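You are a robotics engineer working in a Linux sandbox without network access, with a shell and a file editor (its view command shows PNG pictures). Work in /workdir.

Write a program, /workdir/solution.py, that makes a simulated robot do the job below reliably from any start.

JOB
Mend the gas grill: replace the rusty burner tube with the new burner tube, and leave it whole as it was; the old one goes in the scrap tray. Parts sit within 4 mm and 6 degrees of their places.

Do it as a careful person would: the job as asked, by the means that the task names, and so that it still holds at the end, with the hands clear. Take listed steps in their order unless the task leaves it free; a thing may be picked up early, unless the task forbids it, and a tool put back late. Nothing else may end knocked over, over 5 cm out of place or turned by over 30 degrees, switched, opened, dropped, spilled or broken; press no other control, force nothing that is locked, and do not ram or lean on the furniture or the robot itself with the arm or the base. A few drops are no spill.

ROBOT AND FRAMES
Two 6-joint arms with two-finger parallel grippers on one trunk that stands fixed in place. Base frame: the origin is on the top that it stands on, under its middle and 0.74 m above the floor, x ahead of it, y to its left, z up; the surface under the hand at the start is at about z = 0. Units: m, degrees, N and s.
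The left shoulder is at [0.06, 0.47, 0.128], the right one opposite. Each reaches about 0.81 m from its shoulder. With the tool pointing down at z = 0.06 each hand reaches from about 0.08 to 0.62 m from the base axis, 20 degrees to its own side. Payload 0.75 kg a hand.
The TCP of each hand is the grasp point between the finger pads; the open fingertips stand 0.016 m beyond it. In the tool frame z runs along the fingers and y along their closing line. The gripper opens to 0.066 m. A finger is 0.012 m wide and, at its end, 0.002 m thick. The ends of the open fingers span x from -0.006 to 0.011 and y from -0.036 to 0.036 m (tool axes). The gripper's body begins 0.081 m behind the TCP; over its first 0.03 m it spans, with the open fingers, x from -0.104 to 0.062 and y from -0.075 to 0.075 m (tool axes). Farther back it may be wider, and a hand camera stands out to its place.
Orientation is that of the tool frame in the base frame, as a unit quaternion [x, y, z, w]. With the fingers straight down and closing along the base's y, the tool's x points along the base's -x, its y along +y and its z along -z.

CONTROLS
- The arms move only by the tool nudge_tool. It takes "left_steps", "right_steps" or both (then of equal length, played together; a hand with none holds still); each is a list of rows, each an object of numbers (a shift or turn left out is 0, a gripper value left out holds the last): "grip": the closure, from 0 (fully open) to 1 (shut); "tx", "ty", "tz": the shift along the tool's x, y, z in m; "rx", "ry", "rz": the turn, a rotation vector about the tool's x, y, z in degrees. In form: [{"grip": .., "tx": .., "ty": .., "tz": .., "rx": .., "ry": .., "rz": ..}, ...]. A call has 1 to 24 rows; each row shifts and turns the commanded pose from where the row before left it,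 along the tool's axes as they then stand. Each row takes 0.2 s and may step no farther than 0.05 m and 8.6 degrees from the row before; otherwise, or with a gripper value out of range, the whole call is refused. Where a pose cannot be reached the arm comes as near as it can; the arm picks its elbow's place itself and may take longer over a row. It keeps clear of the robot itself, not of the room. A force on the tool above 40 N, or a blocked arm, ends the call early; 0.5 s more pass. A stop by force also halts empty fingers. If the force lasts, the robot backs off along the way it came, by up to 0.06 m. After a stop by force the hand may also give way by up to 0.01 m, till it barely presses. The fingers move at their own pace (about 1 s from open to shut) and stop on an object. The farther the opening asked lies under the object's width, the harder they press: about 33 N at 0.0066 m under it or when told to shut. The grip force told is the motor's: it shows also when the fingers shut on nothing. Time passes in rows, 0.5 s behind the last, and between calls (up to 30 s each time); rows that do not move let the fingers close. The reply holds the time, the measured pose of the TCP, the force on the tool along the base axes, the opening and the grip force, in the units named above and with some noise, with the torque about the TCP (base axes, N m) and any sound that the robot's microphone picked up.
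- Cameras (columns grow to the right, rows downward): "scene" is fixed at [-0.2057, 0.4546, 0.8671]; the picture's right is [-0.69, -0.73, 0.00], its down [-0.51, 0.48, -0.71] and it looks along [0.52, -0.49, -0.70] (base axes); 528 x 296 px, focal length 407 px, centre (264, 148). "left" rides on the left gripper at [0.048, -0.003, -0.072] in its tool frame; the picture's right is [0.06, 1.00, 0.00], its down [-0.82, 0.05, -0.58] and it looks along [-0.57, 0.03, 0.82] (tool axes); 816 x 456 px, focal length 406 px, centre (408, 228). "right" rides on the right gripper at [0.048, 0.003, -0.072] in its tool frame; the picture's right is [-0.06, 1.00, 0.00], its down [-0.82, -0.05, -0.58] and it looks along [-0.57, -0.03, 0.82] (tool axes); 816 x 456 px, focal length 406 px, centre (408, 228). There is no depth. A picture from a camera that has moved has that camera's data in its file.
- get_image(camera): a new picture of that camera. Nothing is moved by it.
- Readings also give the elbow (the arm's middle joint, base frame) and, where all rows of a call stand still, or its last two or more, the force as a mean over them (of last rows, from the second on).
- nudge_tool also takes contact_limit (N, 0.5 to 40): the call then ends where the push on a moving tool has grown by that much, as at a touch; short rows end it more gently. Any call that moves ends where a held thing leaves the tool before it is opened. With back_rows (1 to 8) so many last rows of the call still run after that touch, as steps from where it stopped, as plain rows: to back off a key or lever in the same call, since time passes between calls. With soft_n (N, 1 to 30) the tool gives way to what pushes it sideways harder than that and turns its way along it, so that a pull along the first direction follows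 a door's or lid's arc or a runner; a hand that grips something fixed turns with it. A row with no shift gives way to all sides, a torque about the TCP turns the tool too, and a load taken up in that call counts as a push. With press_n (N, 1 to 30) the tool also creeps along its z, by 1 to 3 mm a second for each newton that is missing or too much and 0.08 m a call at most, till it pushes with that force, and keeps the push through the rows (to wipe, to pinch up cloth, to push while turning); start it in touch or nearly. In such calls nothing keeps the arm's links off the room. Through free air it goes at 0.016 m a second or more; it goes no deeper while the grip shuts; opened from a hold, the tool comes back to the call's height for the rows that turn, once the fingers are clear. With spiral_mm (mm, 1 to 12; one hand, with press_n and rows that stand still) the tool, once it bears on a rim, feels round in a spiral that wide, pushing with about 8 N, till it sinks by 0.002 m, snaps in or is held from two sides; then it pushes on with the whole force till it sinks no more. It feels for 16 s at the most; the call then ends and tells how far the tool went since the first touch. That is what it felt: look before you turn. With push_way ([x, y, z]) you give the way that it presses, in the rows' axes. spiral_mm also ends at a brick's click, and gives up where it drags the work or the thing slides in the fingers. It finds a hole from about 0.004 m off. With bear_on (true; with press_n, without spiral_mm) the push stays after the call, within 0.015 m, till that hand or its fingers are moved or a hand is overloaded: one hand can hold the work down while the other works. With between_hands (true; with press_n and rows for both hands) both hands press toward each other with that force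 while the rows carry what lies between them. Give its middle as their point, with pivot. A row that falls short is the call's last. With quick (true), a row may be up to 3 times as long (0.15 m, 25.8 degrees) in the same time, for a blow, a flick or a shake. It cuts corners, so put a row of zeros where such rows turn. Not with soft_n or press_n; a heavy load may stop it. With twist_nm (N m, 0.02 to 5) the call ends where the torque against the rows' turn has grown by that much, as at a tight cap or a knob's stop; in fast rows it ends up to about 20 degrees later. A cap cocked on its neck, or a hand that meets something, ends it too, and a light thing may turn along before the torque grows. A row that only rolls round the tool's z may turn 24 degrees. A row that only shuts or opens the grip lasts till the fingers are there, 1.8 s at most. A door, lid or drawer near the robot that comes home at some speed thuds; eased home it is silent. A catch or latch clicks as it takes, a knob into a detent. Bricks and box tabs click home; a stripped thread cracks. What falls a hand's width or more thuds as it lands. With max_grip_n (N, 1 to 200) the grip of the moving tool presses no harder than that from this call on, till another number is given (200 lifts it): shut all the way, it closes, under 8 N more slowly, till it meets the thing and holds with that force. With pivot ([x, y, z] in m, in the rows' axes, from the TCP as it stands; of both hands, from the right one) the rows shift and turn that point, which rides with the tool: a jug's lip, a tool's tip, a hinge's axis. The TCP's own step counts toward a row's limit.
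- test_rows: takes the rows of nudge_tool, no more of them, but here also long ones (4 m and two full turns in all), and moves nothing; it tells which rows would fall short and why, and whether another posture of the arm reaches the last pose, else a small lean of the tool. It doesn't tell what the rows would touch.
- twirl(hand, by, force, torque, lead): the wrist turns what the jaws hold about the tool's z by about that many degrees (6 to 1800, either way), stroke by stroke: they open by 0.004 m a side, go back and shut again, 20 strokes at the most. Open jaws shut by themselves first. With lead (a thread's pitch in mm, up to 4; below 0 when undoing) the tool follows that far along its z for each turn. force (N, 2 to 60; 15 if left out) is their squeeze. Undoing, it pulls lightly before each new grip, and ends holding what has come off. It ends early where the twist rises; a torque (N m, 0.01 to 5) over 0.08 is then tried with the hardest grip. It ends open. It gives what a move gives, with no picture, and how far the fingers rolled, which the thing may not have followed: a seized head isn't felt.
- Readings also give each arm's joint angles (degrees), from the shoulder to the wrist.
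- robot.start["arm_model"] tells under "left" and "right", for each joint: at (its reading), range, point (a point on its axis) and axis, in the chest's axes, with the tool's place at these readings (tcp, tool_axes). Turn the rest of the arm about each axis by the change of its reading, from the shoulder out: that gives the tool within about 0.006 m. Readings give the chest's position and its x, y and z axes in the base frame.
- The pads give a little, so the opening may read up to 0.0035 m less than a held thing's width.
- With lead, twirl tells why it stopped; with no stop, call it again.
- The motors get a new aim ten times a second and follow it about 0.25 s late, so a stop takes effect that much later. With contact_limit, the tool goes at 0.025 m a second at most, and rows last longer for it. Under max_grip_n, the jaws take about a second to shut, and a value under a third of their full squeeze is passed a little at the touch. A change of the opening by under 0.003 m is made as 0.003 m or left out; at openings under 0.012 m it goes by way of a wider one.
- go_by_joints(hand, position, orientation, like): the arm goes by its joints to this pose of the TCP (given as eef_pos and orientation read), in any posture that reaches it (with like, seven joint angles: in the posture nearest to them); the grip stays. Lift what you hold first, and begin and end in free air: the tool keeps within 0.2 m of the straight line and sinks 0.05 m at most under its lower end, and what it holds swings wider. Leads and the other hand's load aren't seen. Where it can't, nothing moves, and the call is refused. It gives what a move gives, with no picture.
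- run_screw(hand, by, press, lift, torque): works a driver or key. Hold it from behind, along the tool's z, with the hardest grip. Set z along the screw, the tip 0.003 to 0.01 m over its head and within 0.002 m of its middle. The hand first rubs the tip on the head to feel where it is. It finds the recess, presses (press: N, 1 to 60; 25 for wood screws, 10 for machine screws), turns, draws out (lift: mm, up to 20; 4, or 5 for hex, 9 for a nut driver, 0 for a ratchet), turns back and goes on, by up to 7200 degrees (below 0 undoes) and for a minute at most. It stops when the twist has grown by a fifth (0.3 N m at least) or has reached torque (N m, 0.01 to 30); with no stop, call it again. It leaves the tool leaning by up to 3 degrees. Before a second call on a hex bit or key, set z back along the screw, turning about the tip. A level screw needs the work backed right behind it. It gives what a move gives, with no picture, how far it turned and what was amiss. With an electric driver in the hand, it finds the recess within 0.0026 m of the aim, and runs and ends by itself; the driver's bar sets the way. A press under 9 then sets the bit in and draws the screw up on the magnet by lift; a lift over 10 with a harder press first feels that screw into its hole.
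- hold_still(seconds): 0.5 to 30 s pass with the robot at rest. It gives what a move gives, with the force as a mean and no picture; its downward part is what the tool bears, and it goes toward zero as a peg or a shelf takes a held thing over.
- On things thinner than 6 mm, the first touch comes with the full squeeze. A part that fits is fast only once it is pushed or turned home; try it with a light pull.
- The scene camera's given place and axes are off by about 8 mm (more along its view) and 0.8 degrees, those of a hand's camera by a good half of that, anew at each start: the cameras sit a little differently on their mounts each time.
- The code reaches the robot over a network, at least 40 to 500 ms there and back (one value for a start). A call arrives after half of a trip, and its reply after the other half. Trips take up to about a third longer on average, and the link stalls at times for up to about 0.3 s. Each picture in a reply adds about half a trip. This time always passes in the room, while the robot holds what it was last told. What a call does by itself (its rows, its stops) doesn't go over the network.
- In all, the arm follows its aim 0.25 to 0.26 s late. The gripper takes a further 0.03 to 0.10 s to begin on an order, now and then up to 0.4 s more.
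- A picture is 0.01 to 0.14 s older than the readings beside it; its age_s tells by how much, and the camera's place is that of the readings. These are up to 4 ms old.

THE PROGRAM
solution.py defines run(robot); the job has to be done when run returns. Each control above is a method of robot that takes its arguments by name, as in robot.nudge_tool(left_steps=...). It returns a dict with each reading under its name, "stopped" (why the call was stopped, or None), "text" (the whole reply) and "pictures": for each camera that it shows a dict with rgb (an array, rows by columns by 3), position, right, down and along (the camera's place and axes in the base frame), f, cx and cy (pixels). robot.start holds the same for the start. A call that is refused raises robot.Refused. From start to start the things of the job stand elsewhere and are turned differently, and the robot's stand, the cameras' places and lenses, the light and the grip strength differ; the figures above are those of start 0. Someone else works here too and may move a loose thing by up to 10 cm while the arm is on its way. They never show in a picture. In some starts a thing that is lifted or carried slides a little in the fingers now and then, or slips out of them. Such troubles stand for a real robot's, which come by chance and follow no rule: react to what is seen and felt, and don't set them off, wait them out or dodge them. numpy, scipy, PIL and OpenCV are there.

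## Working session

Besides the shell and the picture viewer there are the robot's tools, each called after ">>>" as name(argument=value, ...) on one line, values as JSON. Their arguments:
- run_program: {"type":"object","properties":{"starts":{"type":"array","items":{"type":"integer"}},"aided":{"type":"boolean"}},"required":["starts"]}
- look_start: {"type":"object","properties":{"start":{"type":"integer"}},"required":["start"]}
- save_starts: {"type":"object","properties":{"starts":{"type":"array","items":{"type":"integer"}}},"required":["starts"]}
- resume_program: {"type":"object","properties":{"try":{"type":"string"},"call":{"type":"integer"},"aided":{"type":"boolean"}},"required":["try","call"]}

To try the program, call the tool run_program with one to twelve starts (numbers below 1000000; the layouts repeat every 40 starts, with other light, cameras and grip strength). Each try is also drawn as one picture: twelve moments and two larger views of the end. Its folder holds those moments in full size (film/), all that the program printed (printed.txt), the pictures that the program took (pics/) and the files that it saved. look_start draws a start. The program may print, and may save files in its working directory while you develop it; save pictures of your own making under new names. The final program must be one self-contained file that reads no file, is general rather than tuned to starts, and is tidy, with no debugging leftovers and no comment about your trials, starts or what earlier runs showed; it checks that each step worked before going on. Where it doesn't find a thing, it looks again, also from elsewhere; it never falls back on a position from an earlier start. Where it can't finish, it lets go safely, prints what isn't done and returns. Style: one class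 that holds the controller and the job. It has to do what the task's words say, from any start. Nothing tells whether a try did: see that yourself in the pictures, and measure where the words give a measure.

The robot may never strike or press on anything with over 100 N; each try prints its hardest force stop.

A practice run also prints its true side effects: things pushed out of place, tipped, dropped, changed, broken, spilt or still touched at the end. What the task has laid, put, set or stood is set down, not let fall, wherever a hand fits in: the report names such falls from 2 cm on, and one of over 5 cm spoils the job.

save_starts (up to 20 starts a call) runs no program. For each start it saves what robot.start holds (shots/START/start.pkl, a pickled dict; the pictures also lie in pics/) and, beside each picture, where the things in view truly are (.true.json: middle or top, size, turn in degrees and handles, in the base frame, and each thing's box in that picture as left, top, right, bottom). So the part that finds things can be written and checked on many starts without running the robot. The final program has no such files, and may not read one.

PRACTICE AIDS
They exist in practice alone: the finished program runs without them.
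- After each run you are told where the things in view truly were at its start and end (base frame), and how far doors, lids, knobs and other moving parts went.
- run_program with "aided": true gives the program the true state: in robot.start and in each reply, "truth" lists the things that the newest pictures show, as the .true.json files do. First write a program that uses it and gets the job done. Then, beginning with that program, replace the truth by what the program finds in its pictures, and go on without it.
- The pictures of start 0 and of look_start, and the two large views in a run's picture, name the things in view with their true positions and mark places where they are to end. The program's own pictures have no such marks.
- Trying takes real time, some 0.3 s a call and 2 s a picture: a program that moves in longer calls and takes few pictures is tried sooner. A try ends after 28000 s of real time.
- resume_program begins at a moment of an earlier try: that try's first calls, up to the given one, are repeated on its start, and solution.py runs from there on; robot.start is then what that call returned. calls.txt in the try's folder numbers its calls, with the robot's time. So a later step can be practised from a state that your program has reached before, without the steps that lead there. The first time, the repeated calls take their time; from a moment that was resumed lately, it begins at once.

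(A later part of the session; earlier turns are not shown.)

```bash
cd /workdir && ls && ls dev runs src && wc -l src/*.py && cat src/00_head.py src/10_vision.py
```

```text
dev
pics
runs
shots
solution.py
src
start0
dev:
Ts005.pkl
a.png
an1.py
b.png
b.sh
bodyb.pkl
crop.py
devtail.py
dv.py
e1.py
e10.py
e2.py
e3.py
e4.py
e5.py
e6.py
e7.py
e8.py
e9.py
explib.py
f1.py
f2.py
f3.py
f4.py
f5.py
f6.py
f7.py
kin0.py
lm.py
m0.png
m12.png
m24.png
m36.png
mont.py
nv.py
old.py
p1.py
p2.py
p3.py
reach.py
sv.py
t1.py
t2.py
t3.py
t4.py
t5.py
t6.py
t7.py
t8.py
tab.py
tab.txt
tab2.py
top.py
tubep.pkl
vis0.py
vis1.py

runs:
002_start1
004_start0
005_start32
006_start32
007_start32
008_start32
009_start32
010_start22
010_start3
010_start7
011_start3
012_start3
013_start13
013_start22
013_start32
013_start7
014_start3
015_start3

src:
00_head.py
10_vision.py
20_models.py
25_plan.py
30_control.py
35_find.py
40_choose.py
45_job.py
  119 src/00_head.py
  226 src/10_vision.py
  189 src/20_models.py
  195 src/25_plan.py
  249 src/30_control.py
   92 src/35_find.py
   48 src/40_choose.py
  150 src/45_job.py
 1268 total
"""Replace the rusty burner tube of a gas grill with two arms and their hand cameras.

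Poses are 4 x 4 matrices in the base frame, lengths are metres, angles are degrees.
"""
from itertools import permutations, product
from types import SimpleNamespace

import cv2
import numpy as np
from numpy.linalg import inv, norm
from scipy.optimize import least_squares
from scipy.spatial.transform import Rotation

HANDS = ("left", "right")


# ---------------------------------------------------------------- geometry

def shift(x=0.0, y=0.0, z=0.0):
    """A translation; the arguments may be arrays."""
    x, y, z = np.broadcast_arrays(x, y, z)
    pose = np.tile(np.eye(4), x.shape + (1, 1))
    pose[..., :3, 3] = np.stack([x, y, z], -1)
    return pose


def turn(axis, angle):
    """A rotation about "x", "y" or "z"; the angle may be an array."""
    angle = np.radians(angle)
    i, j = {"x": (1, 2), "y": (2, 0), "z": (0, 1)}[axis]
    pose = np.tile(np.eye(4), np.shape(angle) + (1, 1))
    pose[..., i, i] = pose[..., j, j] = np.cos(angle)
    pose[..., j, i] = np.sin(angle)
    pose[..., i, j] = -np.sin(angle)
    return pose


def from_vector(v):
    """The pose with translation v[:3] and rotation vector v[3:] in radians."""
    pose = shift(*v[:3])
    pose[:3, :3] = cv2.Rodrigues(np.array(v[3:], float))[0]
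    return pose


def to_vector(pose):
    return np.r_[pose[:3, 3], Rotation.from_matrix(pose[:3, :3]).as_rotvec()]


def apply(pose, points):
    return points @ np.swapaxes(pose[..., :3, :3], -1, -2) + pose[..., None, :3, 3]


def gap(a, b):
    """Distance and angle between two poses."""
    v = to_vector(inv(a) @ b)
    return norm(v[:3]), np.degrees(norm(v[3:]))


def yaw_of(pose):
    return np.degrees(np.arctan2(pose[1, 0], pose[0, 0]))


def tilt_of(pose):
    return np.degrees(np.arccos(np.clip(pose[2, 2], -1, 1)))


def flat(x, y, yaw, z=0.0):
    return shift(x, y, z) @ turn("z", yaw)


def raised(pose, dz):
    return shift(z=dz) @ pose


def pointing_down(yaw, pitch=0.0, roll=0.0):
    """Tool axes that face the direction yaw; pitch swings the fingertips forward."""
    return turn("z", yaw) @ turn("y", -pitch) @ turn("x", roll) @ turn("y", 180)


# ---------------------------------------------------------------- the arms

SHOULDER = {"left": np.array([0.06, 0.47, 0.128]), "right": np.array([0.06, -0.47, 0.128])}
UPPER_ARM = (0.05955, 0.3)
FOREARM = 0.3
WRIST_TO_TCP = 0.2
JOINT_LOW = np.array([-170, -100, 24.5, -120, 12, -170])
JOINT_HIGH = np.array([170, 67, 165, 120, 123, 170])
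FULL_OPENING = 0.066


def forward(hand, q):
    """Pose of the TCP for joint angles q[..., 6]."""
    q = np.moveaxis(np.asarray(q, float), -1, 0)
    return (shift(*SHOULDER[hand]) @ turn("z", -q[0]) @ turn("y", q[1])
            @ shift(UPPER_ARM[0], 0, UPPER_ARM[1]) @ turn("y", q[2]) @ shift(z=FOREARM)
            @ turn("z", -q[3]) @ turn("y", q[4]) @ turn("z", -q[5]) @ shift(z=WRIST_TO_TCP))


def inverse(hand, pose):
    """Elbow-up joint angles for TCP poses; out of reach, the elbow comes out straight."""
    wrist = pose[..., :3, 3] - WRIST_TO_TCP * pose[..., :3, 2] - SHOULDER[hand]
    waist = -np.arctan2(wrist[..., 1], wrist[..., 0])
    upper, crank = np.hypot(*UPPER_ARM), np.arctan2(*UPPER_ARM)
    bend = np.arccos(np.clip(((wrist ** 2).sum(-1) - upper ** 2 - FOREARM ** 2)
                             / (2 * upper * FOREARM), -1, 1))
    lean = (np.arctan2(np.hypot(wrist[..., 0], wrist[..., 1]), wrist[..., 2])
            - np.arctan2(FOREARM * np.sin(bend), upper + FOREARM * np.cos(bend)))
    m = turn("y", -np.degrees(lean + bend)) @ turn("z", np.degrees(waist)) @ pose
    return np.degrees(np.stack([
        waist, lean - crank, bend + crank, -np.arctan2(m[..., 1, 2], m[..., 0, 2]),
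        np.arccos(np.clip(m[..., 2, 2], -1, 1)), -np.arctan2(m[..., 2, 1], -m[..., 2, 0])], -1))


def read_pose(reply, hand):
    pose = shift(*reply[hand + "_eef_pos"])
    pose[:3, :3] = Rotation.from_quat(reply[hand + "_orientation"]).as_matrix()
    return pose


# ---------------------------------------------------------------- seeing edges

GREY, RED, YELLOW, EITHER = range(4)
POINT, TANGENT, BRIGHT, FACING = (slice(i, i + 3) for i in (0, 3, 6, 9))
RADIUS, CHANNEL = 12, 13


def edge(a, b, bright, count, channel=GREY, radius=0.0, facing=(0, 0, 0)):
    """Samples of a straight edge; bright points to the side with more of the channel.

    With a radius it is one flank of a bright round bar whose axis runs from a to b.
    With facing, it shows only to a camera on that side.
    """
    a, b = np.array(a, float), np.array(b, float)
    points = a + np.outer((np.arange(count) + 0.5) / count, b - a)
    rest = np.r_[(b - a) / norm(b - a), bright, facing, radius, channel]
    return np.c_[points, np.tile(rest, (count, 1))]


def bar(a, b, radius, count, channel=GREY):
    return np.vstack([edge(a, b, (0, 0, 0), count, channel, s * radius) for s in (-1, 1)])


def spot(centre, u, v, count):
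    """Samples round a dark ellipse with the half axes u and v."""
    angles = np.arange(count) * 2 * np.pi / count
    rays = np.outer(np.cos(angles), u) + np.outer(np.sin(angles), v)
    sides = np.outer(-np.sin(angles), u) + np.outer(np.cos(angles), v)
    normal = np.cross(u, v)
    return np.vstack([edge(centre + ray - side, centre + ray + side, ray, 1,
                           facing=normal / norm(normal)) for ray, side in zip(rays, sides)])


def moved(model, pose):
    model = model.copy()
    model[:, POINT] = apply(pose, model[:, POINT])
    for column in (TANGENT, BRIGHT, FACING):
        model[:, column] = model[:, column] @ pose[:3, :3].T
    return model


def gradients(rgb, blur):
    """For grey, red and yellow, the gradient of a measure that hardly depends on the light."""
    r, g, b = np.moveaxis(cv2.GaussianBlur(rgb.astype(np.float32), (0, 0), blur), -1, 0)
    grey = (r + g + b) / 3
    channels = (60 * np.log(grey + 25), 120 * (r - (g + b) / 2) / (grey + 60),
                100 * ((r + g) / 2 - b) / (grey + 60))
    return [np.dstack([cv2.Sobel(c, cv2.CV_32F, 1, 0), cv2.Sobel(c, cv2.CV_32F, 0, 1)]) / 8
            for c in channels]


def make_view(picture):
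    axes = Rotation.from_matrix(np.c_[picture["right"], picture["down"], picture["along"]])
    pose = shift(*picture["position"])
    pose[:3, :3] = axes.as_matrix()
    rgb = np.ascontiguousarray(picture["rgb"])
    return SimpleNamespace(rgb=rgb, pose=pose, f=picture["f"], slopes=gradients(rgb, 0.6),
                           centre=np.array([picture["cx"], picture["cy"]]) - 0.5,
                           hidden=np.zeros(rgb.shape[:2], np.uint8))


def pixels(view, points):
    """Where points in the camera's frame show in its picture."""
    depth = points[..., 2:]
    return np.where(depth > 0.015, view.f * points[..., :2] / np.maximum(depth, 0.015)
                    + view.centre, -1000.0)


def sample(image, uv, outside=0, mode=cv2.INTER_LINEAR):
    return cv2.remap(image, uv.astype(np.float32), None, mode, borderValue=outside)


def hide(view, points, margin=4):
    """Mark the convex outline of points in the base frame as hidden from the view."""
    points = apply(inv(view.pose), points)
    points[:, 2] = np.maximum(points[:, 2], 0.016)
    outline = cv2.convexHull(pixels(view, points).astype(np.int32))
    cv2.fillConvexPoly(view.hidden, outline, 1)
    cv2.polylines(view.hidden, [outline], True, 1, 2 * margin)


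def outline_in(view, model, pose):
    """Points in the camera's frame, their normals in the picture and whether they face it."""
    model = moved(model, inv(view.pose) @ pose)
    points, radius = model[:, POINT], model[:, RADIUS]
    across = np.cross(model[:, TANGENT], points)
    across /= norm(across, axis=1, keepdims=True) + 1e-12
    side = np.where(radius != 0, -np.sign(radius), np.sign((across * model[:, BRIGHT]).sum(1)))
    normals = across[:, :2] / (norm(across[:, :2], axis=1, keepdims=True) + 1e-12)
    facing = -(model[:, FACING] * points).sum(1) / norm(points, axis=1)
    shows = (facing > 0.3) | ~model[:, FACING].any(1)
    return points + across * radius[:, None], normals * side[:, None], shows


def match_edges(view, model, pose, reach):
    """Look along each sample's normal, reach pixels either way, for the edge it stands for."""
    points, normals, shows = outline_in(view, model, pose)
    uv = pixels(view, points)
    steps = np.arange(-reach - 0.5, reach + 0.6, 0.5)
    rays = uv[:, None] + normals[:, None] * steps[:, None]
    strength = np.zeros(rays.shape[:2])
    for channel in np.unique(model[:, CHANNEL]).astype(int):
        rows = model[:, CHANNEL] == channel
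        nx, ny = normals[rows].T[:, :, None]
        for source in ((GREY, RED) if channel == EITHER else (channel,)):
            gx, gy = np.moveaxis(sample(view.slopes[source], rays[rows], 0, cv2.INTER_CUBIC), -1, 0)
            along = np.abs(gx * nx + gy * ny) if channel == EITHER else gx * nx + gy * ny
            strength[rows] += np.maximum(along - np.abs(gx * ny - gy * nx), 0)
    hidden = sample(view.hidden, rays, 1, cv2.INTER_NEAREST) > 0
    strength[hidden] = 0
    before, here, after = strength[:, :-2], strength[:, 1:-1], strength[:, 2:]
    peaks = (here >= before) & (here > after) & (here > 1.5)
    merit = peaks * np.sqrt(here) * np.exp(-0.85 * (steps[1:-1] / reach) ** 2)
    best = np.arange(len(uv)), merit.argmax(1)
    curve = np.minimum(before[best] - 2 * here[best] + after[best], -1e-6)
    offset = steps[1:-1][best[1]] + 0.25 * (before[best] - after[best]) / curve
    shows &= ~hidden[:, len(steps) // 2]
    return uv + normals * offset[:, None], normals, shows & (merit[best] > 0), shows


def fit(view, model, pose, frame, sigma, reaches, start=np.zeros(6)):
    """Move the model onto the picture's edges.

    The pose may change by about sigma (metres, degrees) along and round the axes of frame.
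    """
    sigma = np.r_[sigma[:3], np.radians(sigma[3:])]
    v, local = start * sigma, inv(frame) @ pose
    hits, shows = np.zeros(0), np.zeros(1)
    for reach in reaches:
        found, normals, good, shows = match_edges(view, model, frame @ from_vector(v) @ local, reach)
        if good.sum() < 6:
            hits = np.zeros(0)
            break
        found, normals, used = found[good], normals[good], model[good]
        scale = max(0.8, reach / 4)
        axes = inv(view.pose) @ frame
        for _ in range(3):
            points = outline_in(view, used, frame @ from_vector(v) @ local)[0]
            miss = ((pixels(view, points) - found) * normals).sum(1)
            pull = np.c_[normals, -(normals * points[:, :2]).sum(1) / points[:, 2]]
            pull = (pull * view.f / points[:, 2:]) @ axes[:3, :3]
            slope = np.c_[pull, np.cross(apply(inv(axes), points) - v[:3], pull)]
            weight = 1 / (1 + (miss / scale) ** 2) / (2 * scale) ** 2
            normal = (slope.T * weight) @ slope + np.diag(sigma ** -2)
            v = v - np.linalg.solve(normal, (slope.T * weight) @ miss + v / sigma ** 2)
        hits = np.exp(-0.5 * (miss / 1.2) ** 2)
    return SimpleNamespace(pose=frame @ from_vector(v) @ local, hits=hits.sum(),
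                           share=hits.sum() / max(shows.sum(), 20),
                           merit=hits.sum() - 0.3 * shows.sum() - 0.5 * norm(v / sigma) ** 2)


def best_fit(view, model, pose, frame, sigma, reaches, tries):
    """The best of several fits, begun from scattered poses."""
    starts = np.random.default_rng(0).normal(size=(tries, 6)) * (np.arange(tries) > 0)[:, None]
    return max((fit(view, model, pose, frame, sigma, reaches, s) for s in starts),
               key=lambda result: result.merit)


def top_view(view, centre, half, z, cell):
    """The picture drawn onto the level z round centre, and which cells it really shows."""
    ticks = np.arange(-round(half / cell), round(half / cell) + 1) * cell
    x, y = np.meshgrid(centre[0] + ticks, centre[1] + ticks)
    uv = pixels(view, apply(inv(view.pose), np.dstack([x, y, np.full_like(x, z)])))
    distance = norm(view.pose[:3, 3] - (centre[0], centre[1], z))
    smooth = cv2.GaussianBlur(view.rgb, (0, 0), max(0.3, 0.35 * cell * view.f / distance))
    return sample(smooth, uv), sample(view.hidden, uv, 1, cv2.INTER_NEAREST) == 0


def scan(view, model, resting, centre, half, yaws, count, cell=0.002, slack=1):
    """Slide and turn a resting model over a square; return the poses that suit the edges best."""
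    model = moved(model, resting)
    level = np.median(model[:, 2])
    size = round(half / cell)
    pad = round((norm(model[:, :2], axis=1).max() + 0.06) / cell)
    rgb, shown = top_view(view, centre, (size + pad) * cell, level, cell)
    shown = cv2.erode(shown.astype(np.uint8), np.ones((3, 3))).astype(np.float32)
    slopes, responses = gradients(rgb, 0.5), {}

    def response(channel, octant):
        if (channel, octant) not in responses:
            nx, ny = np.cos(octant * np.pi / 8), np.sin(octant * np.pi / 8)
            total = 0
            for source in ((GREY, RED) if channel == EITHER else (channel,)):
                gx, gy = np.moveaxis(slopes[source], -1, 0)
                along = np.abs(gx * nx + gy * ny) if channel == EITHER else gx * nx + gy * ny
                total = total + np.maximum(along - 1.5 * np.abs(gx * ny - gy * nx), 0)
            total = cv2.dilate((total / (total + 3) * shown).astype(np.float32),
                               np.ones((2 * slack + 1,) * 2))
            responses[channel, octant] = (total - cv2.blur(total, (15, 15)) / 2 - 0.1) * shown
        return responses[channel, octant]

    eye = view.pose[:3, 3]
    scores = np.zeros((len(yaws), 2 * size + 1, 2 * size + 1), np.float32)
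    for score, yaw in zip(scores, yaws):
        points, normals, shows = outline_in(view, model, flat(*centre[:2], yaw))
        marks = []
        for ray in (points, points + 1e-4 * np.c_[-normals[:, 1], normals[:, 0], 0 * shows]):
            ray = ray @ view.pose[:3, :3].T
            marks.append(eye[:2] + ray[:, :2] * (level - eye[2]) / ray[:, 2:])
        run = marks[1] - marks[0]
        octants = np.round(np.arctan2(run[:, 0], -run[:, 1]) * 8 / np.pi).astype(int) % 16
        cells = np.clip(np.round((marks[0] - centre[:2]) / cell).astype(int), -pad, pad) + pad
        for (i, j), octant, channel in zip(cells[shows], octants[shows], model[shows, CHANNEL]):
            score += response(int(channel), octant)[j:j + 2 * size + 1, i:i + 2 * size + 1]
    poses = []
    for _ in range(count):
        k, j, i = np.unravel_index(scores.argmax(), scores.shape)
        poses.append(flat(centre[0] + (i - size) * cell, centre[1] + (j - size) * cell, yaws[k])
                     @ resting)
        alike = np.abs((np.asarray(yaws) - yaws[k] + 180) % 360 - 180) < 10
        scores[alike, max(j - 3, 0):j + 4, max(i - 3, 0):i + 4] = -np.inf
    return poses


def reaches_for(view, pose, distance):
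    """How many pixels to search, round by round, for something up to that far from pose."""
    first = np.clip(distance * view.f / norm(view.pose[:3, 3] - pose[:3, 3]), 5, 30)
    return [round(first), round(0.6 * first), max(round(0.3 * first), 3), 3, 2]


def colours_at(view, points):
    """Red, green and blue at those of the points, in the base frame, that the view shows."""
    uv = pixels(view, apply(inv(view.pose), points))[None]
    return sample(view.rgb, uv)[sample(view.hidden, uv, 1, cv2.INTER_NEAREST) == 0].T + 8.0
```

```bash
cd /workdir && cat src/20_models.py src/25_plan.py
```

```text
# ---------------------------------------------------------------- the things

RIM = (0.166, 0.116, 0.128)
HALF_PITCH = 0.084


def rim_edges():
    a, b, z = RIM
    return np.vstack([edge((s * a, -b, z), (s * a, b, z), (s, 0, 0), 30, RED) for s in (-1, 1)]
                     + [edge((-a, s * b, z), (a, s * b, z), (0, s, 0), 40, RED) for s in (-1, 1)])


def grate_edges():
    rows = [bar((-0.07, y, 0.0155), (0.07, y, 0.0155), 0.0024, 8) for y in np.arange(-5, 6) * 0.022]
    for s in (-1, 1):
        rows.append(edge((s * 0.08, -0.112, 0.018), (s * 0.08, 0.112, 0.018), (-s, 0, 0), 40))
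        rows += [edge((s * 0.074, y - 0.006, 0.018), (s * 0.074, y + 0.006, 0.018), (s, 0, 0), 2)
                 for y in np.arange(-4.5, 5) * 0.022]
        rows += [edge((s * 0.074, e * 0.114, 0.018), (s * 0.08, e * 0.114, 0.018), (0, -e, 0), 3)
                 for e in (-1, 1)]
    return np.vstack(rows)


def shield_edges():
    rows = []
    for s in (-1, 1):
        for y in np.arange(-2, 3) * 0.0492:
            rows += [edge((s * 0.026, y + e * 0.0146, 0.0129), (s * 0.002, y + e * 0.0146, 0.025),
                          (0, -e, 0), 5) for e in (-1, 1)]
            rows.append(edge((s * 0.0281, y - 0.014, 0.0119), (s * 0.0281, y + 0.014, 0.0119),
                             (-s, 0, 0), 6, EITHER))
        for y in np.arange(-1.5, 2) * 0.0492:
            rows += [edge((s * x, y - 0.008, 0.0118), (s * x, y + 0.008, 0.0118), (s * e, 0, 0), 3)
                     for x, e in ((0.0281, -1), (0.0259, 1))]
    return np.vstack(rows)


def tube_edges():
    """The collar with its window lies toward -y, the tab with its hole toward +y."""
    rows = [bar((0, -0.076, 0.013), (0, 0.06, 0.013), 0.01106, 24, EITHER),
            bar((0, -0.106, 0.013), (0, -0.082, 0.013), 0.013, 5, EITHER),
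            edge((-0.011, 0.071, 0.0245), (0.011, 0.071, 0.0245), (0, 1, 0), 12, EITHER),
            edge((-0.014, 0.1095, 0.0025), (0.014, 0.1095, 0.0025), (0, -1, 0), 6, EITHER),
            spot(np.array([0, 0.0983, 0.0025]), (0.0035, 0, 0), (0, 0.0035, 0), 10)]
    ports = np.vstack([spot(np.array([0, k * 0.008, 0.0111]), (0.00104, 0, 0), (0, 0.00104, 0),
                            8 if abs(k) == 8 else 4) for k in range(-8, 9)])
    for s in (-1, 1):
        rows += [moved(ports, shift(z=0.013) @ turn("y", s * 38)),
                 edge((s * 0.0141, 0.088, 0.0025), (s * 0.0141, 0.1095, 0.0025), (-s, 0, 0), 6, EITHER),
                 edge((s * 0.0038, -0.1017, 0.0258), (s * 0.0038, -0.0863, 0.0258), (s, 0, 0), 6),
                 edge((-0.0038, s * 0.0077 - 0.094, 0.0258), (0.0038, s * 0.0077 - 0.094, 0.0258),
                      (0, s, 0), 6)]
    return np.vstack(rows)


def finger_edges(opening):
    rows = []
    for s in (-1, 1):
        y = s * opening / 2
        rows += [edge((-0.0022, y, 0.016), (-0.019, y + s * 0.0047, -0.03), (0, -s, 0), 20),
                 edge((0.0077, y, 0.016), (-0.0022, y, 0.016), (0, -s, 0), 8),
                 edge((0.0077, y + s * 0.0017, 0.016), (0.0139, y + s * 0.0153, -0.015),
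                      (1, 0, 0.3), 20)]
    return np.vstack(rows)


def finger_hull(opening, side):
    """Corners, in the tool's frame, of what a finger hides from its camera."""
    corners = np.array([(-0.0022, 0, 0.016), (0.0077, 0, 0.016), (0.0077, 0.0017, 0.016),
                        (-0.026, 0.0068, -0.05), (0.0185, 0.0255, -0.038), (0.012, 0.06, -0.05),
                        (-0.026, 0.09, -0.05)])
    return (corners + (0, opening / 2, 0)) * (1, side, 1)


def tray_edges():
    a, b, z = 0.06, 0.14, 0.028
    return np.vstack([edge((s * a, 0.01 - b, z), (s * a, b - 0.01, z), (-s, 0, 0), 30, YELLOW)
                      for s in (-1, 1)]
                     + [edge((0.01 - a, s * b, z), (a - 0.01, s * b, z), (0, -s, 0), 15, YELLOW)
                        for s in (-1, 1)])


def box_corners(size):
    """Corners of a box of half width, half length and height that stands on its origin."""
    return np.array(list(product((-size[0], size[0]), (-size[1], size[1]), (0, size[2]))))


def make_tray():
    return SimpleNamespace(name="scrap tray", edges=tray_edges(), size=(0.06, 0.14, 0.028), period=0,
                           turns=(0, 180), pose=None, seen=False)


def make_part(grasps, **facts):
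    """A part of the grill.

    seat is its pose in the grill, and up to entry above that it can touch what guides it there.
    The fingers come opened to spread and close on width. Its pattern repeats along y with period.
    solids are boxes that hide what lies behind it. Each grasp is a pose of the TCP in the part's
    frame, its cost and whether the hand fits into the firebox that way.
    """
    part = SimpleNamespace(**facts, pose=None, seen=False, held=None, untouched=True)
    part.grasps, part.awkward, part.narrow = (np.array(column) for column in zip(*grasps))
    part.corners = box_corners(part.size)
    part.solids = facts.get("solids", [part.corners])
    part.outline = np.array(list(product((-1, 0, 1), np.linspace(-1, 1, 9), [0]))) * part.size
    return part


def make_grate():
    grasps = [(shift(0, y, 0.0155) @ pointing_down(facing, pitch, roll) @ shift(z=-0.0065),
               (pitch / 35) ** 2 + (roll / 8) ** 2 + 10 * abs(y), True)
              for facing, pitch, roll, y in product((0, 180), (0, 8, 16, 24), (-5, 0, 5),
                                                    (-0.022, 0, 0.022))]
    solids = ([box_corners((0.08, 0.0025, 0.005)) + (0, k * 0.022, 0.013) for k in range(-5, 6)]
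              + [box_corners((0.003, 0.114, 0.006)) + (s * 0.077, 0, 0.012) for s in (-1, 1)])
    return make_part(grasps, name="grate", edges=grate_edges(), size=(0.08, 0.114, 0.018),
                     solids=solids, seat=shift(HALF_PITCH, 0, 0.107), entry=0.013, offcentre=0,
                     spread=0.058, width=0.0466, period=0.022, turns=(0, 180))


def make_shield():
    grasps = [(shift(0, y, 0.008) @ pointing_down(facing, pitch) @ shift(z=-0.012),
               (pitch / 35) ** 2 + 25 * abs(y), True)
              for facing, pitch, y in product((90, -90), (0, 7, 14, 21), (-0.012, 0, 0.012))]
    return make_part(grasps, name="heat shield", edges=shield_edges(), size=(0.028, 0.113, 0.026),
                     seat=shift(HALF_PITCH, 0, 0.075), entry=0.016, offcentre=0,
                     spread=FULL_OPENING, width=0.0556, period=0.0492, turns=(0, 180))


def make_tube(name):
    grasps = [(shift(0, y, 0.013) @ pointing_down(facing, pitch, roll)
               @ shift(z=-0.0065 - (roll / 240) ** 2),
               (pitch / 35) ** 2 + (roll / 12) ** 2 + 60 * abs(y), pitch <= 15 and abs(roll) <= 7)
              for facing, pitch, roll, y in product((90, -90), (0, 7, 15, 28), (-16, -7, 0, 7, 16),
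                                                    (-0.008, 0, 0.008))]
    return make_part(grasps, name=name, edges=tube_edges(), size=(0.014, 0.11, 0.026),
                     seat=shift(HALF_PITCH, 0.004, 0.046), entry=0.024, offcentre=0.004,
                     spread=0.042, width=0.0205, period=0.008, turns=(0,))


def rustiness(view, tube):
    """For points on the back of a tube at that pose, whether they show the colour of rust."""
    back = np.array(list(product(np.linspace(-0.008, 0.008, 9), np.linspace(-0.1, 0.07, 170), [0.02])))
    r, g, b = colours_at(view, apply(tube, back))
    return (r > 1.3 * g) & (r < 2.4 * g) & (g > 1.1 * b)


def yellowness(view, tray):
    floor = np.array(list(product(np.linspace(-0.04, 0.04, 9), np.linspace(-0.12, 0.12, 25), [0.004])))
    r, g, b = colours_at(view, apply(tray, floor))
    return (g > 1.5 * b) & (r < 1.6 * g)


def share_of(flags):
    return flags.sum() / max(len(flags), 1)


def track(view, thing, pose, frame, sigma):
    """Fit a thing near pose, also one step of its pattern to either side."""
    reaches = reaches_for(view, pose, 2.5 * max(sigma[:3]))
    first = best_fit(view, thing.edges, pose, frame, sigma, reaches, 6)
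    if not thing.period or first.share < 0.3:
        return first
    others = [fit(view, thing.edges, first.pose @ shift(y=k * thing.period), frame, sigma, (3, 2))
              for k in (-1, 1)]
    own = fit(view, thing.edges, first.pose, frame, sigma, (3, 2))
    for result in others + [own]:
        result.merit -= 3 * norm(result.pose[:3, 3] - pose[:3, 3]) / thing.period
    return max(others + [own], key=lambda result: result.merit)


def alike(thing, pose, other):
    """Of the poses that look the same for a thing, the one that is turned most like other."""
    return min((pose @ turn("z", yaw) for yaw in thing.turns), key=lambda p: gap(p, other)[1])


def sits(part, pose, goal, within=0.0025):
    """Whether no corner of the part at pose is farther than within from where it is at goal."""
    miss = apply(alike(part, pose, goal), part.corners) - apply(goal, part.corners)
    return np.abs(miss[:, 2]).max() < within and norm(miss[:, :2], axis=1).max() < within + 0.0015


OTHER_HALF = np.vstack([rim_edges(), moved(grate_edges(), shift(-HALF_PITCH, 0, 0.107))])
WHOLE_GRILL = np.vstack([OTHER_HALF, moved(grate_edges(), shift(HALF_PITCH, 0, 0.107))])
GRILL_BOXES = ((0.173, 0.123, 0.128), (0.206, 0.055, 0.11), (0.16, 0.136, 0.1), (0.1, 0.156, 0.09))
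ROBOT_BOXES = [(shift(x=-0.1), (0.115, 0.025, 1)), (shift(), (0.045, 0.045, 0.09))] + [
    (flat(*SHOULDER[hand][:2], yaw), (0.11, 0.05, 1)) for hand in HANDS for yaw in (0, 45, 90, 135)]


# ---------------------------------------------------------------- planning

LONGEST_REACH = 0.599
CARRY_HEIGHT = 0.146
STRAIGHT_RISE = 0.03
LEANS = (0, 4, 8, 12, 16, 20)
IMPOSSIBLE = 30
HANDOVER_COST = 2.5
SEAT, TABLE, TRAY = "seat", "table", "tray"
MAP_CENTRE, MAP_HALF, MAP_CELL = np.array([0.3, 0.0]), 0.8, 0.005
MAP_SHAPE = (2 * round(MAP_HALF / MAP_CELL) + 1,) * 2
MAP_LEVELS = (0.034, 0.114, 0.134)


def wrist_of(hand, tools):
    return tools[..., :3, 3] - WRIST_TO_TCP * tools[..., :3, 2] - SHOULDER[hand]


def within_reach(hand, pose):
    """The pose, drawn level toward the shoulder as far as the arm's length demands."""
    wrist = wrist_of(hand, pose)
    radius = norm(wrist[:2])
    spare = np.sqrt(max(LONGEST_REACH ** 2 - wrist[2] ** 2, 0.01)) - radius
    return shift(*(min(spare, 0) * wrist[:2] / radius)) @ pose


def polar(hand, point):
    """Bearing and level distance of a point from a shoulder."""
    x, y = np.asarray(point)[:2] - SHOULDER[hand][:2]
    return np.degrees(np.arctan2(y, x)), np.hypot(x, y)


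def arc(hand, start, goal):
    """Poses that swing round the shoulder, drawing in and rising early, reaching out late."""
    q0, q1 = inverse(hand, start), inverse(hand, goal)
    spin = (q0[0] - q1[0]) + (q1[5] - q0[5])
    rest = goal[:3, :3] @ start[:3, :3].T @ turn("z", -spin)[:3, :3]
    spin += np.degrees(np.arctan2(rest[1, 0] - rest[0, 1], rest[0, 0] + rest[1, 1]))
    lean = to_vector(inv(turn("z", spin) @ start) @ goal)[3:]
    (b0, r0), (b1, r1) = polar(hand, start[:3, 3]), polar(hand, goal[:3, 3])
    z0, z1 = start[2, 3], goal[2, 3]
    inner, upper = min(r0, r1, 0.55 - 0.003 * min(abs(b1 - b0), 50)), max(z0, z1)
    length = np.radians(abs(b1 - b0)) * inner + 1.5 * (r0 + r1 - 2 * inner + abs(z1 - z0))
    count = 2 + int(max(length / 0.022, (abs(spin) + np.degrees(norm(lean))) / 4.2))
    poses = []
    for t in np.sin(np.arange(1, count) / count * np.pi / 2) ** 2:
        early, late = (1 - t) ** 3, t ** 3
        pose = turn("z", t * spin) @ start @ from_vector(np.r_[0, 0, 0, t * lean])
        pose[:3, 3] = (flat(*SHOULDER[hand][:2], b0 + t * (b1 - b0))
                       @ shift(inner + early * (r0 - inner) + late * (r1 - inner), 0,
                               upper + early * (z0 - upper) + late * (z1 - upper)))[:3, 3]
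        poses.append(within_reach(hand, pose))
    return np.array(poses + [goal])


def lifted(hand, part, poses, lean, rise=None):
    """The part on its way up from poses, by default at the height where it is carried.

    Once free of its seat it moves midway between the walls and leans, so that the wrist comes
    nearer to the shoulder.
    """
    top = np.maximum(CARRY_HEIGHT - poses[..., 2, 3], STRAIGHT_RISE + 0.01)
    rise = top if rise is None else np.minimum(rise, top)
    away = np.einsum("...i,...ij->...j", poses[..., :2, 3] - SHOULDER[hand][:2], poses[..., :2, :2])
    angle = lean * np.clip((rise - STRAIGHT_RISE) / (top - STRAIGHT_RISE), 0, 1) / norm(away, axis=-1)
    pitch, roll = np.clip(angle * away[..., 1], -10, 10), -angle * away[..., 0]
    dip = np.radians(part.size[1] * np.abs(pitch) + part.size[0] * np.abs(roll))
    middle = shift(0, np.interp(rise - STRAIGHT_RISE, (0, 0.02), (0, -part.offcentre)), part.size[2] / 2)
    return (shift(z=rise + dip) @ poses @ middle @ turn("x", pitch) @ turn("y", roll)
            @ shift(z=-part.size[2] / 2))


def stretch(hand, tools):
    """A cost that rises to 1 as the elbow straightens, and steeply beyond the arm's reach."""
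    reach = norm(wrist_of(hand, tools), axis=-1)
    return np.maximum(10 * reach - 5, 0) ** 2 + 3000 * np.maximum(reach - LONGEST_REACH, 0)


def lift_costs(hand, part, poses, grasps):
    """For each lean, pose and grasp, what it costs to lift the part."""
    return np.array([stretch(hand, lifted(hand, part, poses, lean)[..., None, :, :] @ grasps) + lean / 25
                     for lean in LEANS])


def gripper_points(spread):
    """Points on the fingers, the camera and the underside of the gripper, in the tool's frame."""
    half = [(0.003, spread / 2 + 0.002, 0.016), (0.01, spread / 2 + 0.015, -0.015),
            (0, spread / 2 + 0.042, -0.05), (0.07, 0.022, -0.062), (0.062, 0.02, -0.081),
            (-0.104, 0.02, -0.081)] + [(x, 0.07, -0.081) for x in (-0.104, -0.05, 0.005, 0.062)]
    return np.vstack([half, np.array(half) * (1, -1, 1)])


def map_cells(points):
    cells = np.round((points[..., :2] - MAP_CENTRE + MAP_HALF) / MAP_CELL).astype(np.int32)
    return np.clip(cells, 0, MAP_SHAPE[0] - 1)


def footprints(boxes, above=0.0):
    """A map of the table that is 1 under the boxes that stand taller than above."""
    covered = np.zeros(MAP_SHAPE, np.uint8)
    for pose, size in boxes:
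        corners = apply(pose, box_corners(size))
        if corners[:, 2].max() > above:
            cv2.fillConvexPoly(covered, cv2.convexHull(map_cells(corners)), 1)
    return covered


def bare_table(views):
    """A map of where at least one of the views shows the plain colour of the table."""
    bare = np.zeros(MAP_SHAPE, np.uint8)
    x, y = np.meshgrid(*(np.linspace(c - MAP_HALF, c + MAP_HALF, MAP_SHAPE[0]) for c in MAP_CENTRE))
    for hand in HANDS:
        tops = []
        for view in (view for view in views if view.camera == hand):
            rgb, shown = top_view(view, MAP_CENTRE, MAP_HALF, 0, MAP_CELL)
            r, g, b = np.moveaxis(np.log(cv2.medianBlur(rgb, 3) + 8.0), -1, 0)
            tops.append((np.dstack([g / 0.45, (r - g) / 0.05, (b - g) / 0.05]),
                         shown & (np.hypot(x - view.pose[0, 3], y - view.pose[1, 3]) < 0.5)))
        usual = np.median(np.vstack([colour[shown] for colour, shown in tops]), axis=0)
        for colour, shown in tops:
            plain = shown & (np.abs(colour - usual).max(-1) < 1)
            bare |= cv2.morphologyEx(plain.astype(np.uint8), cv2.MORPH_OPEN, np.ones((5, 5)))
    return cv2.morphologyEx(bare, cv2.MORPH_CLOSE, np.ones((5, 5))) > 0


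def crowding_map(boxes, bare):
    """For each level over the table, what it costs to be near the boxes or off the bare table."""
    doubtful = cv2.GaussianBlur(1 - bare.astype(np.float32), (0, 0), 0.015 / MAP_CELL)
    layers = []
    for level, weight in zip((0,) + MAP_LEVELS, (4, 3, 3, 2)):
        room = cv2.distanceTransform(1 - footprints(boxes, level), cv2.DIST_L2, 5) * MAP_CELL
        layers.append(np.interp(room, (0, 0.005, 0.012, 0.025, 0.05), (20, 6, 1.5, 0.4, 0))
                      + weight * doubtful ** 2)
    return np.array(layers)


def crowding(costs, points):
    cells = map_cells(points)
    met = costs[np.searchsorted(MAP_LEVELS, points[..., 2]), cells[..., 1], cells[..., 0]]
    return met.max(-1) + met.mean(-1)


def effort(hand, part, poses, costs):
    """For each pose and grasp, what it costs to take or set the part there.

    costs is a crowding map, or None within the grill.
    """
    tools = poses[:, None] @ part.grasps
    q = inverse(hand, tools)
    beyond = np.maximum(JOINT_LOW + 8 - q, q - JOINT_HIGH + 8).clip(0)
    beyond[..., 2] *= q[..., 2] > 90
    total = (stretch(hand, raised(tools, STRAIGHT_RISE)) + beyond.sum(-1) + (q[..., 5] / 250) ** 2
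             + lift_costs(hand, part, poses, part.grasps).min(0))
    if costs is None:
        return total + stretch(hand, tools) + IMPOSSIBLE * ~part.narrow
    return total + crowding(costs, apply(tools, gripper_points(part.spread)))


def table_spots(part, hands, costs, count=1200):
    """Roomy places for the part on the table that these arms may reach, and their costs."""
    x, y = (a.ravel() for a in np.meshgrid(np.arange(0, 0.7, 0.015), np.arange(-0.7, 0.7, 0.015)))
    radii = np.array([np.hypot(x - SHOULDER[hand][0], y - SHOULDER[hand][1]) for hand in hands])
    near = (radii.min(0) > 0.27) & (radii.max(0) < (0.66 if len(set(hands)) > 1 else 0.5))
    poses = (shift(x[near], y[near])[:, None] @ turn("z", np.arange(0, 360, 15))).reshape(-1, 4, 4)
    crowded = crowding(costs, apply(poses, part.outline))
    guess = crowded + sum(np.maximum(10 * r[near] - 5, 0).repeat(24) ** 2 for r in radii)
    best = np.argsort(guess + np.random.default_rng(0).random(len(guess)))[:count]
    return poses[best], crowded[best]


def over(container, size, pose):
    """Whether the middle of a thing lies within the outline of a container."""
    return bool((np.abs((inv(container) @ pose)[:2, 3]) < size[:2]).all())


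def best_lean(hand, part, pose, grasp):
    return LEANS[lift_costs(hand, part, pose, grasp[None]).argmin()]


def cheapest(hand, part, poses, total, costs, place):
    """Of the moves with the least total, the best one when its way through the air counts too."""
    ways = []
    for index in np.argsort(total, axis=None)[:120:8]:
        i, j = np.unravel_index(index, total.shape)
        if ways and total[i, j] > min(way.cost for way in ways):
            break
        grasp = part.grasps[j]
        path = arc(hand, *(lifted(hand, part, pose, best_lean(hand, part, pose, grasp)) @ grasp
                           for pose in (part.pose, poses[i])))
        points = np.vstack([gripper_points(part.width), apply(inv(grasp), part.outline)])
        ways.append(SimpleNamespace(cost=total[i, j] + crowding(costs, apply(path, points)).max(),
                                    hand=hand, grasp=grasp, goal=poses[i], place=place))
    return min(ways, key=lambda way: way.cost)
```

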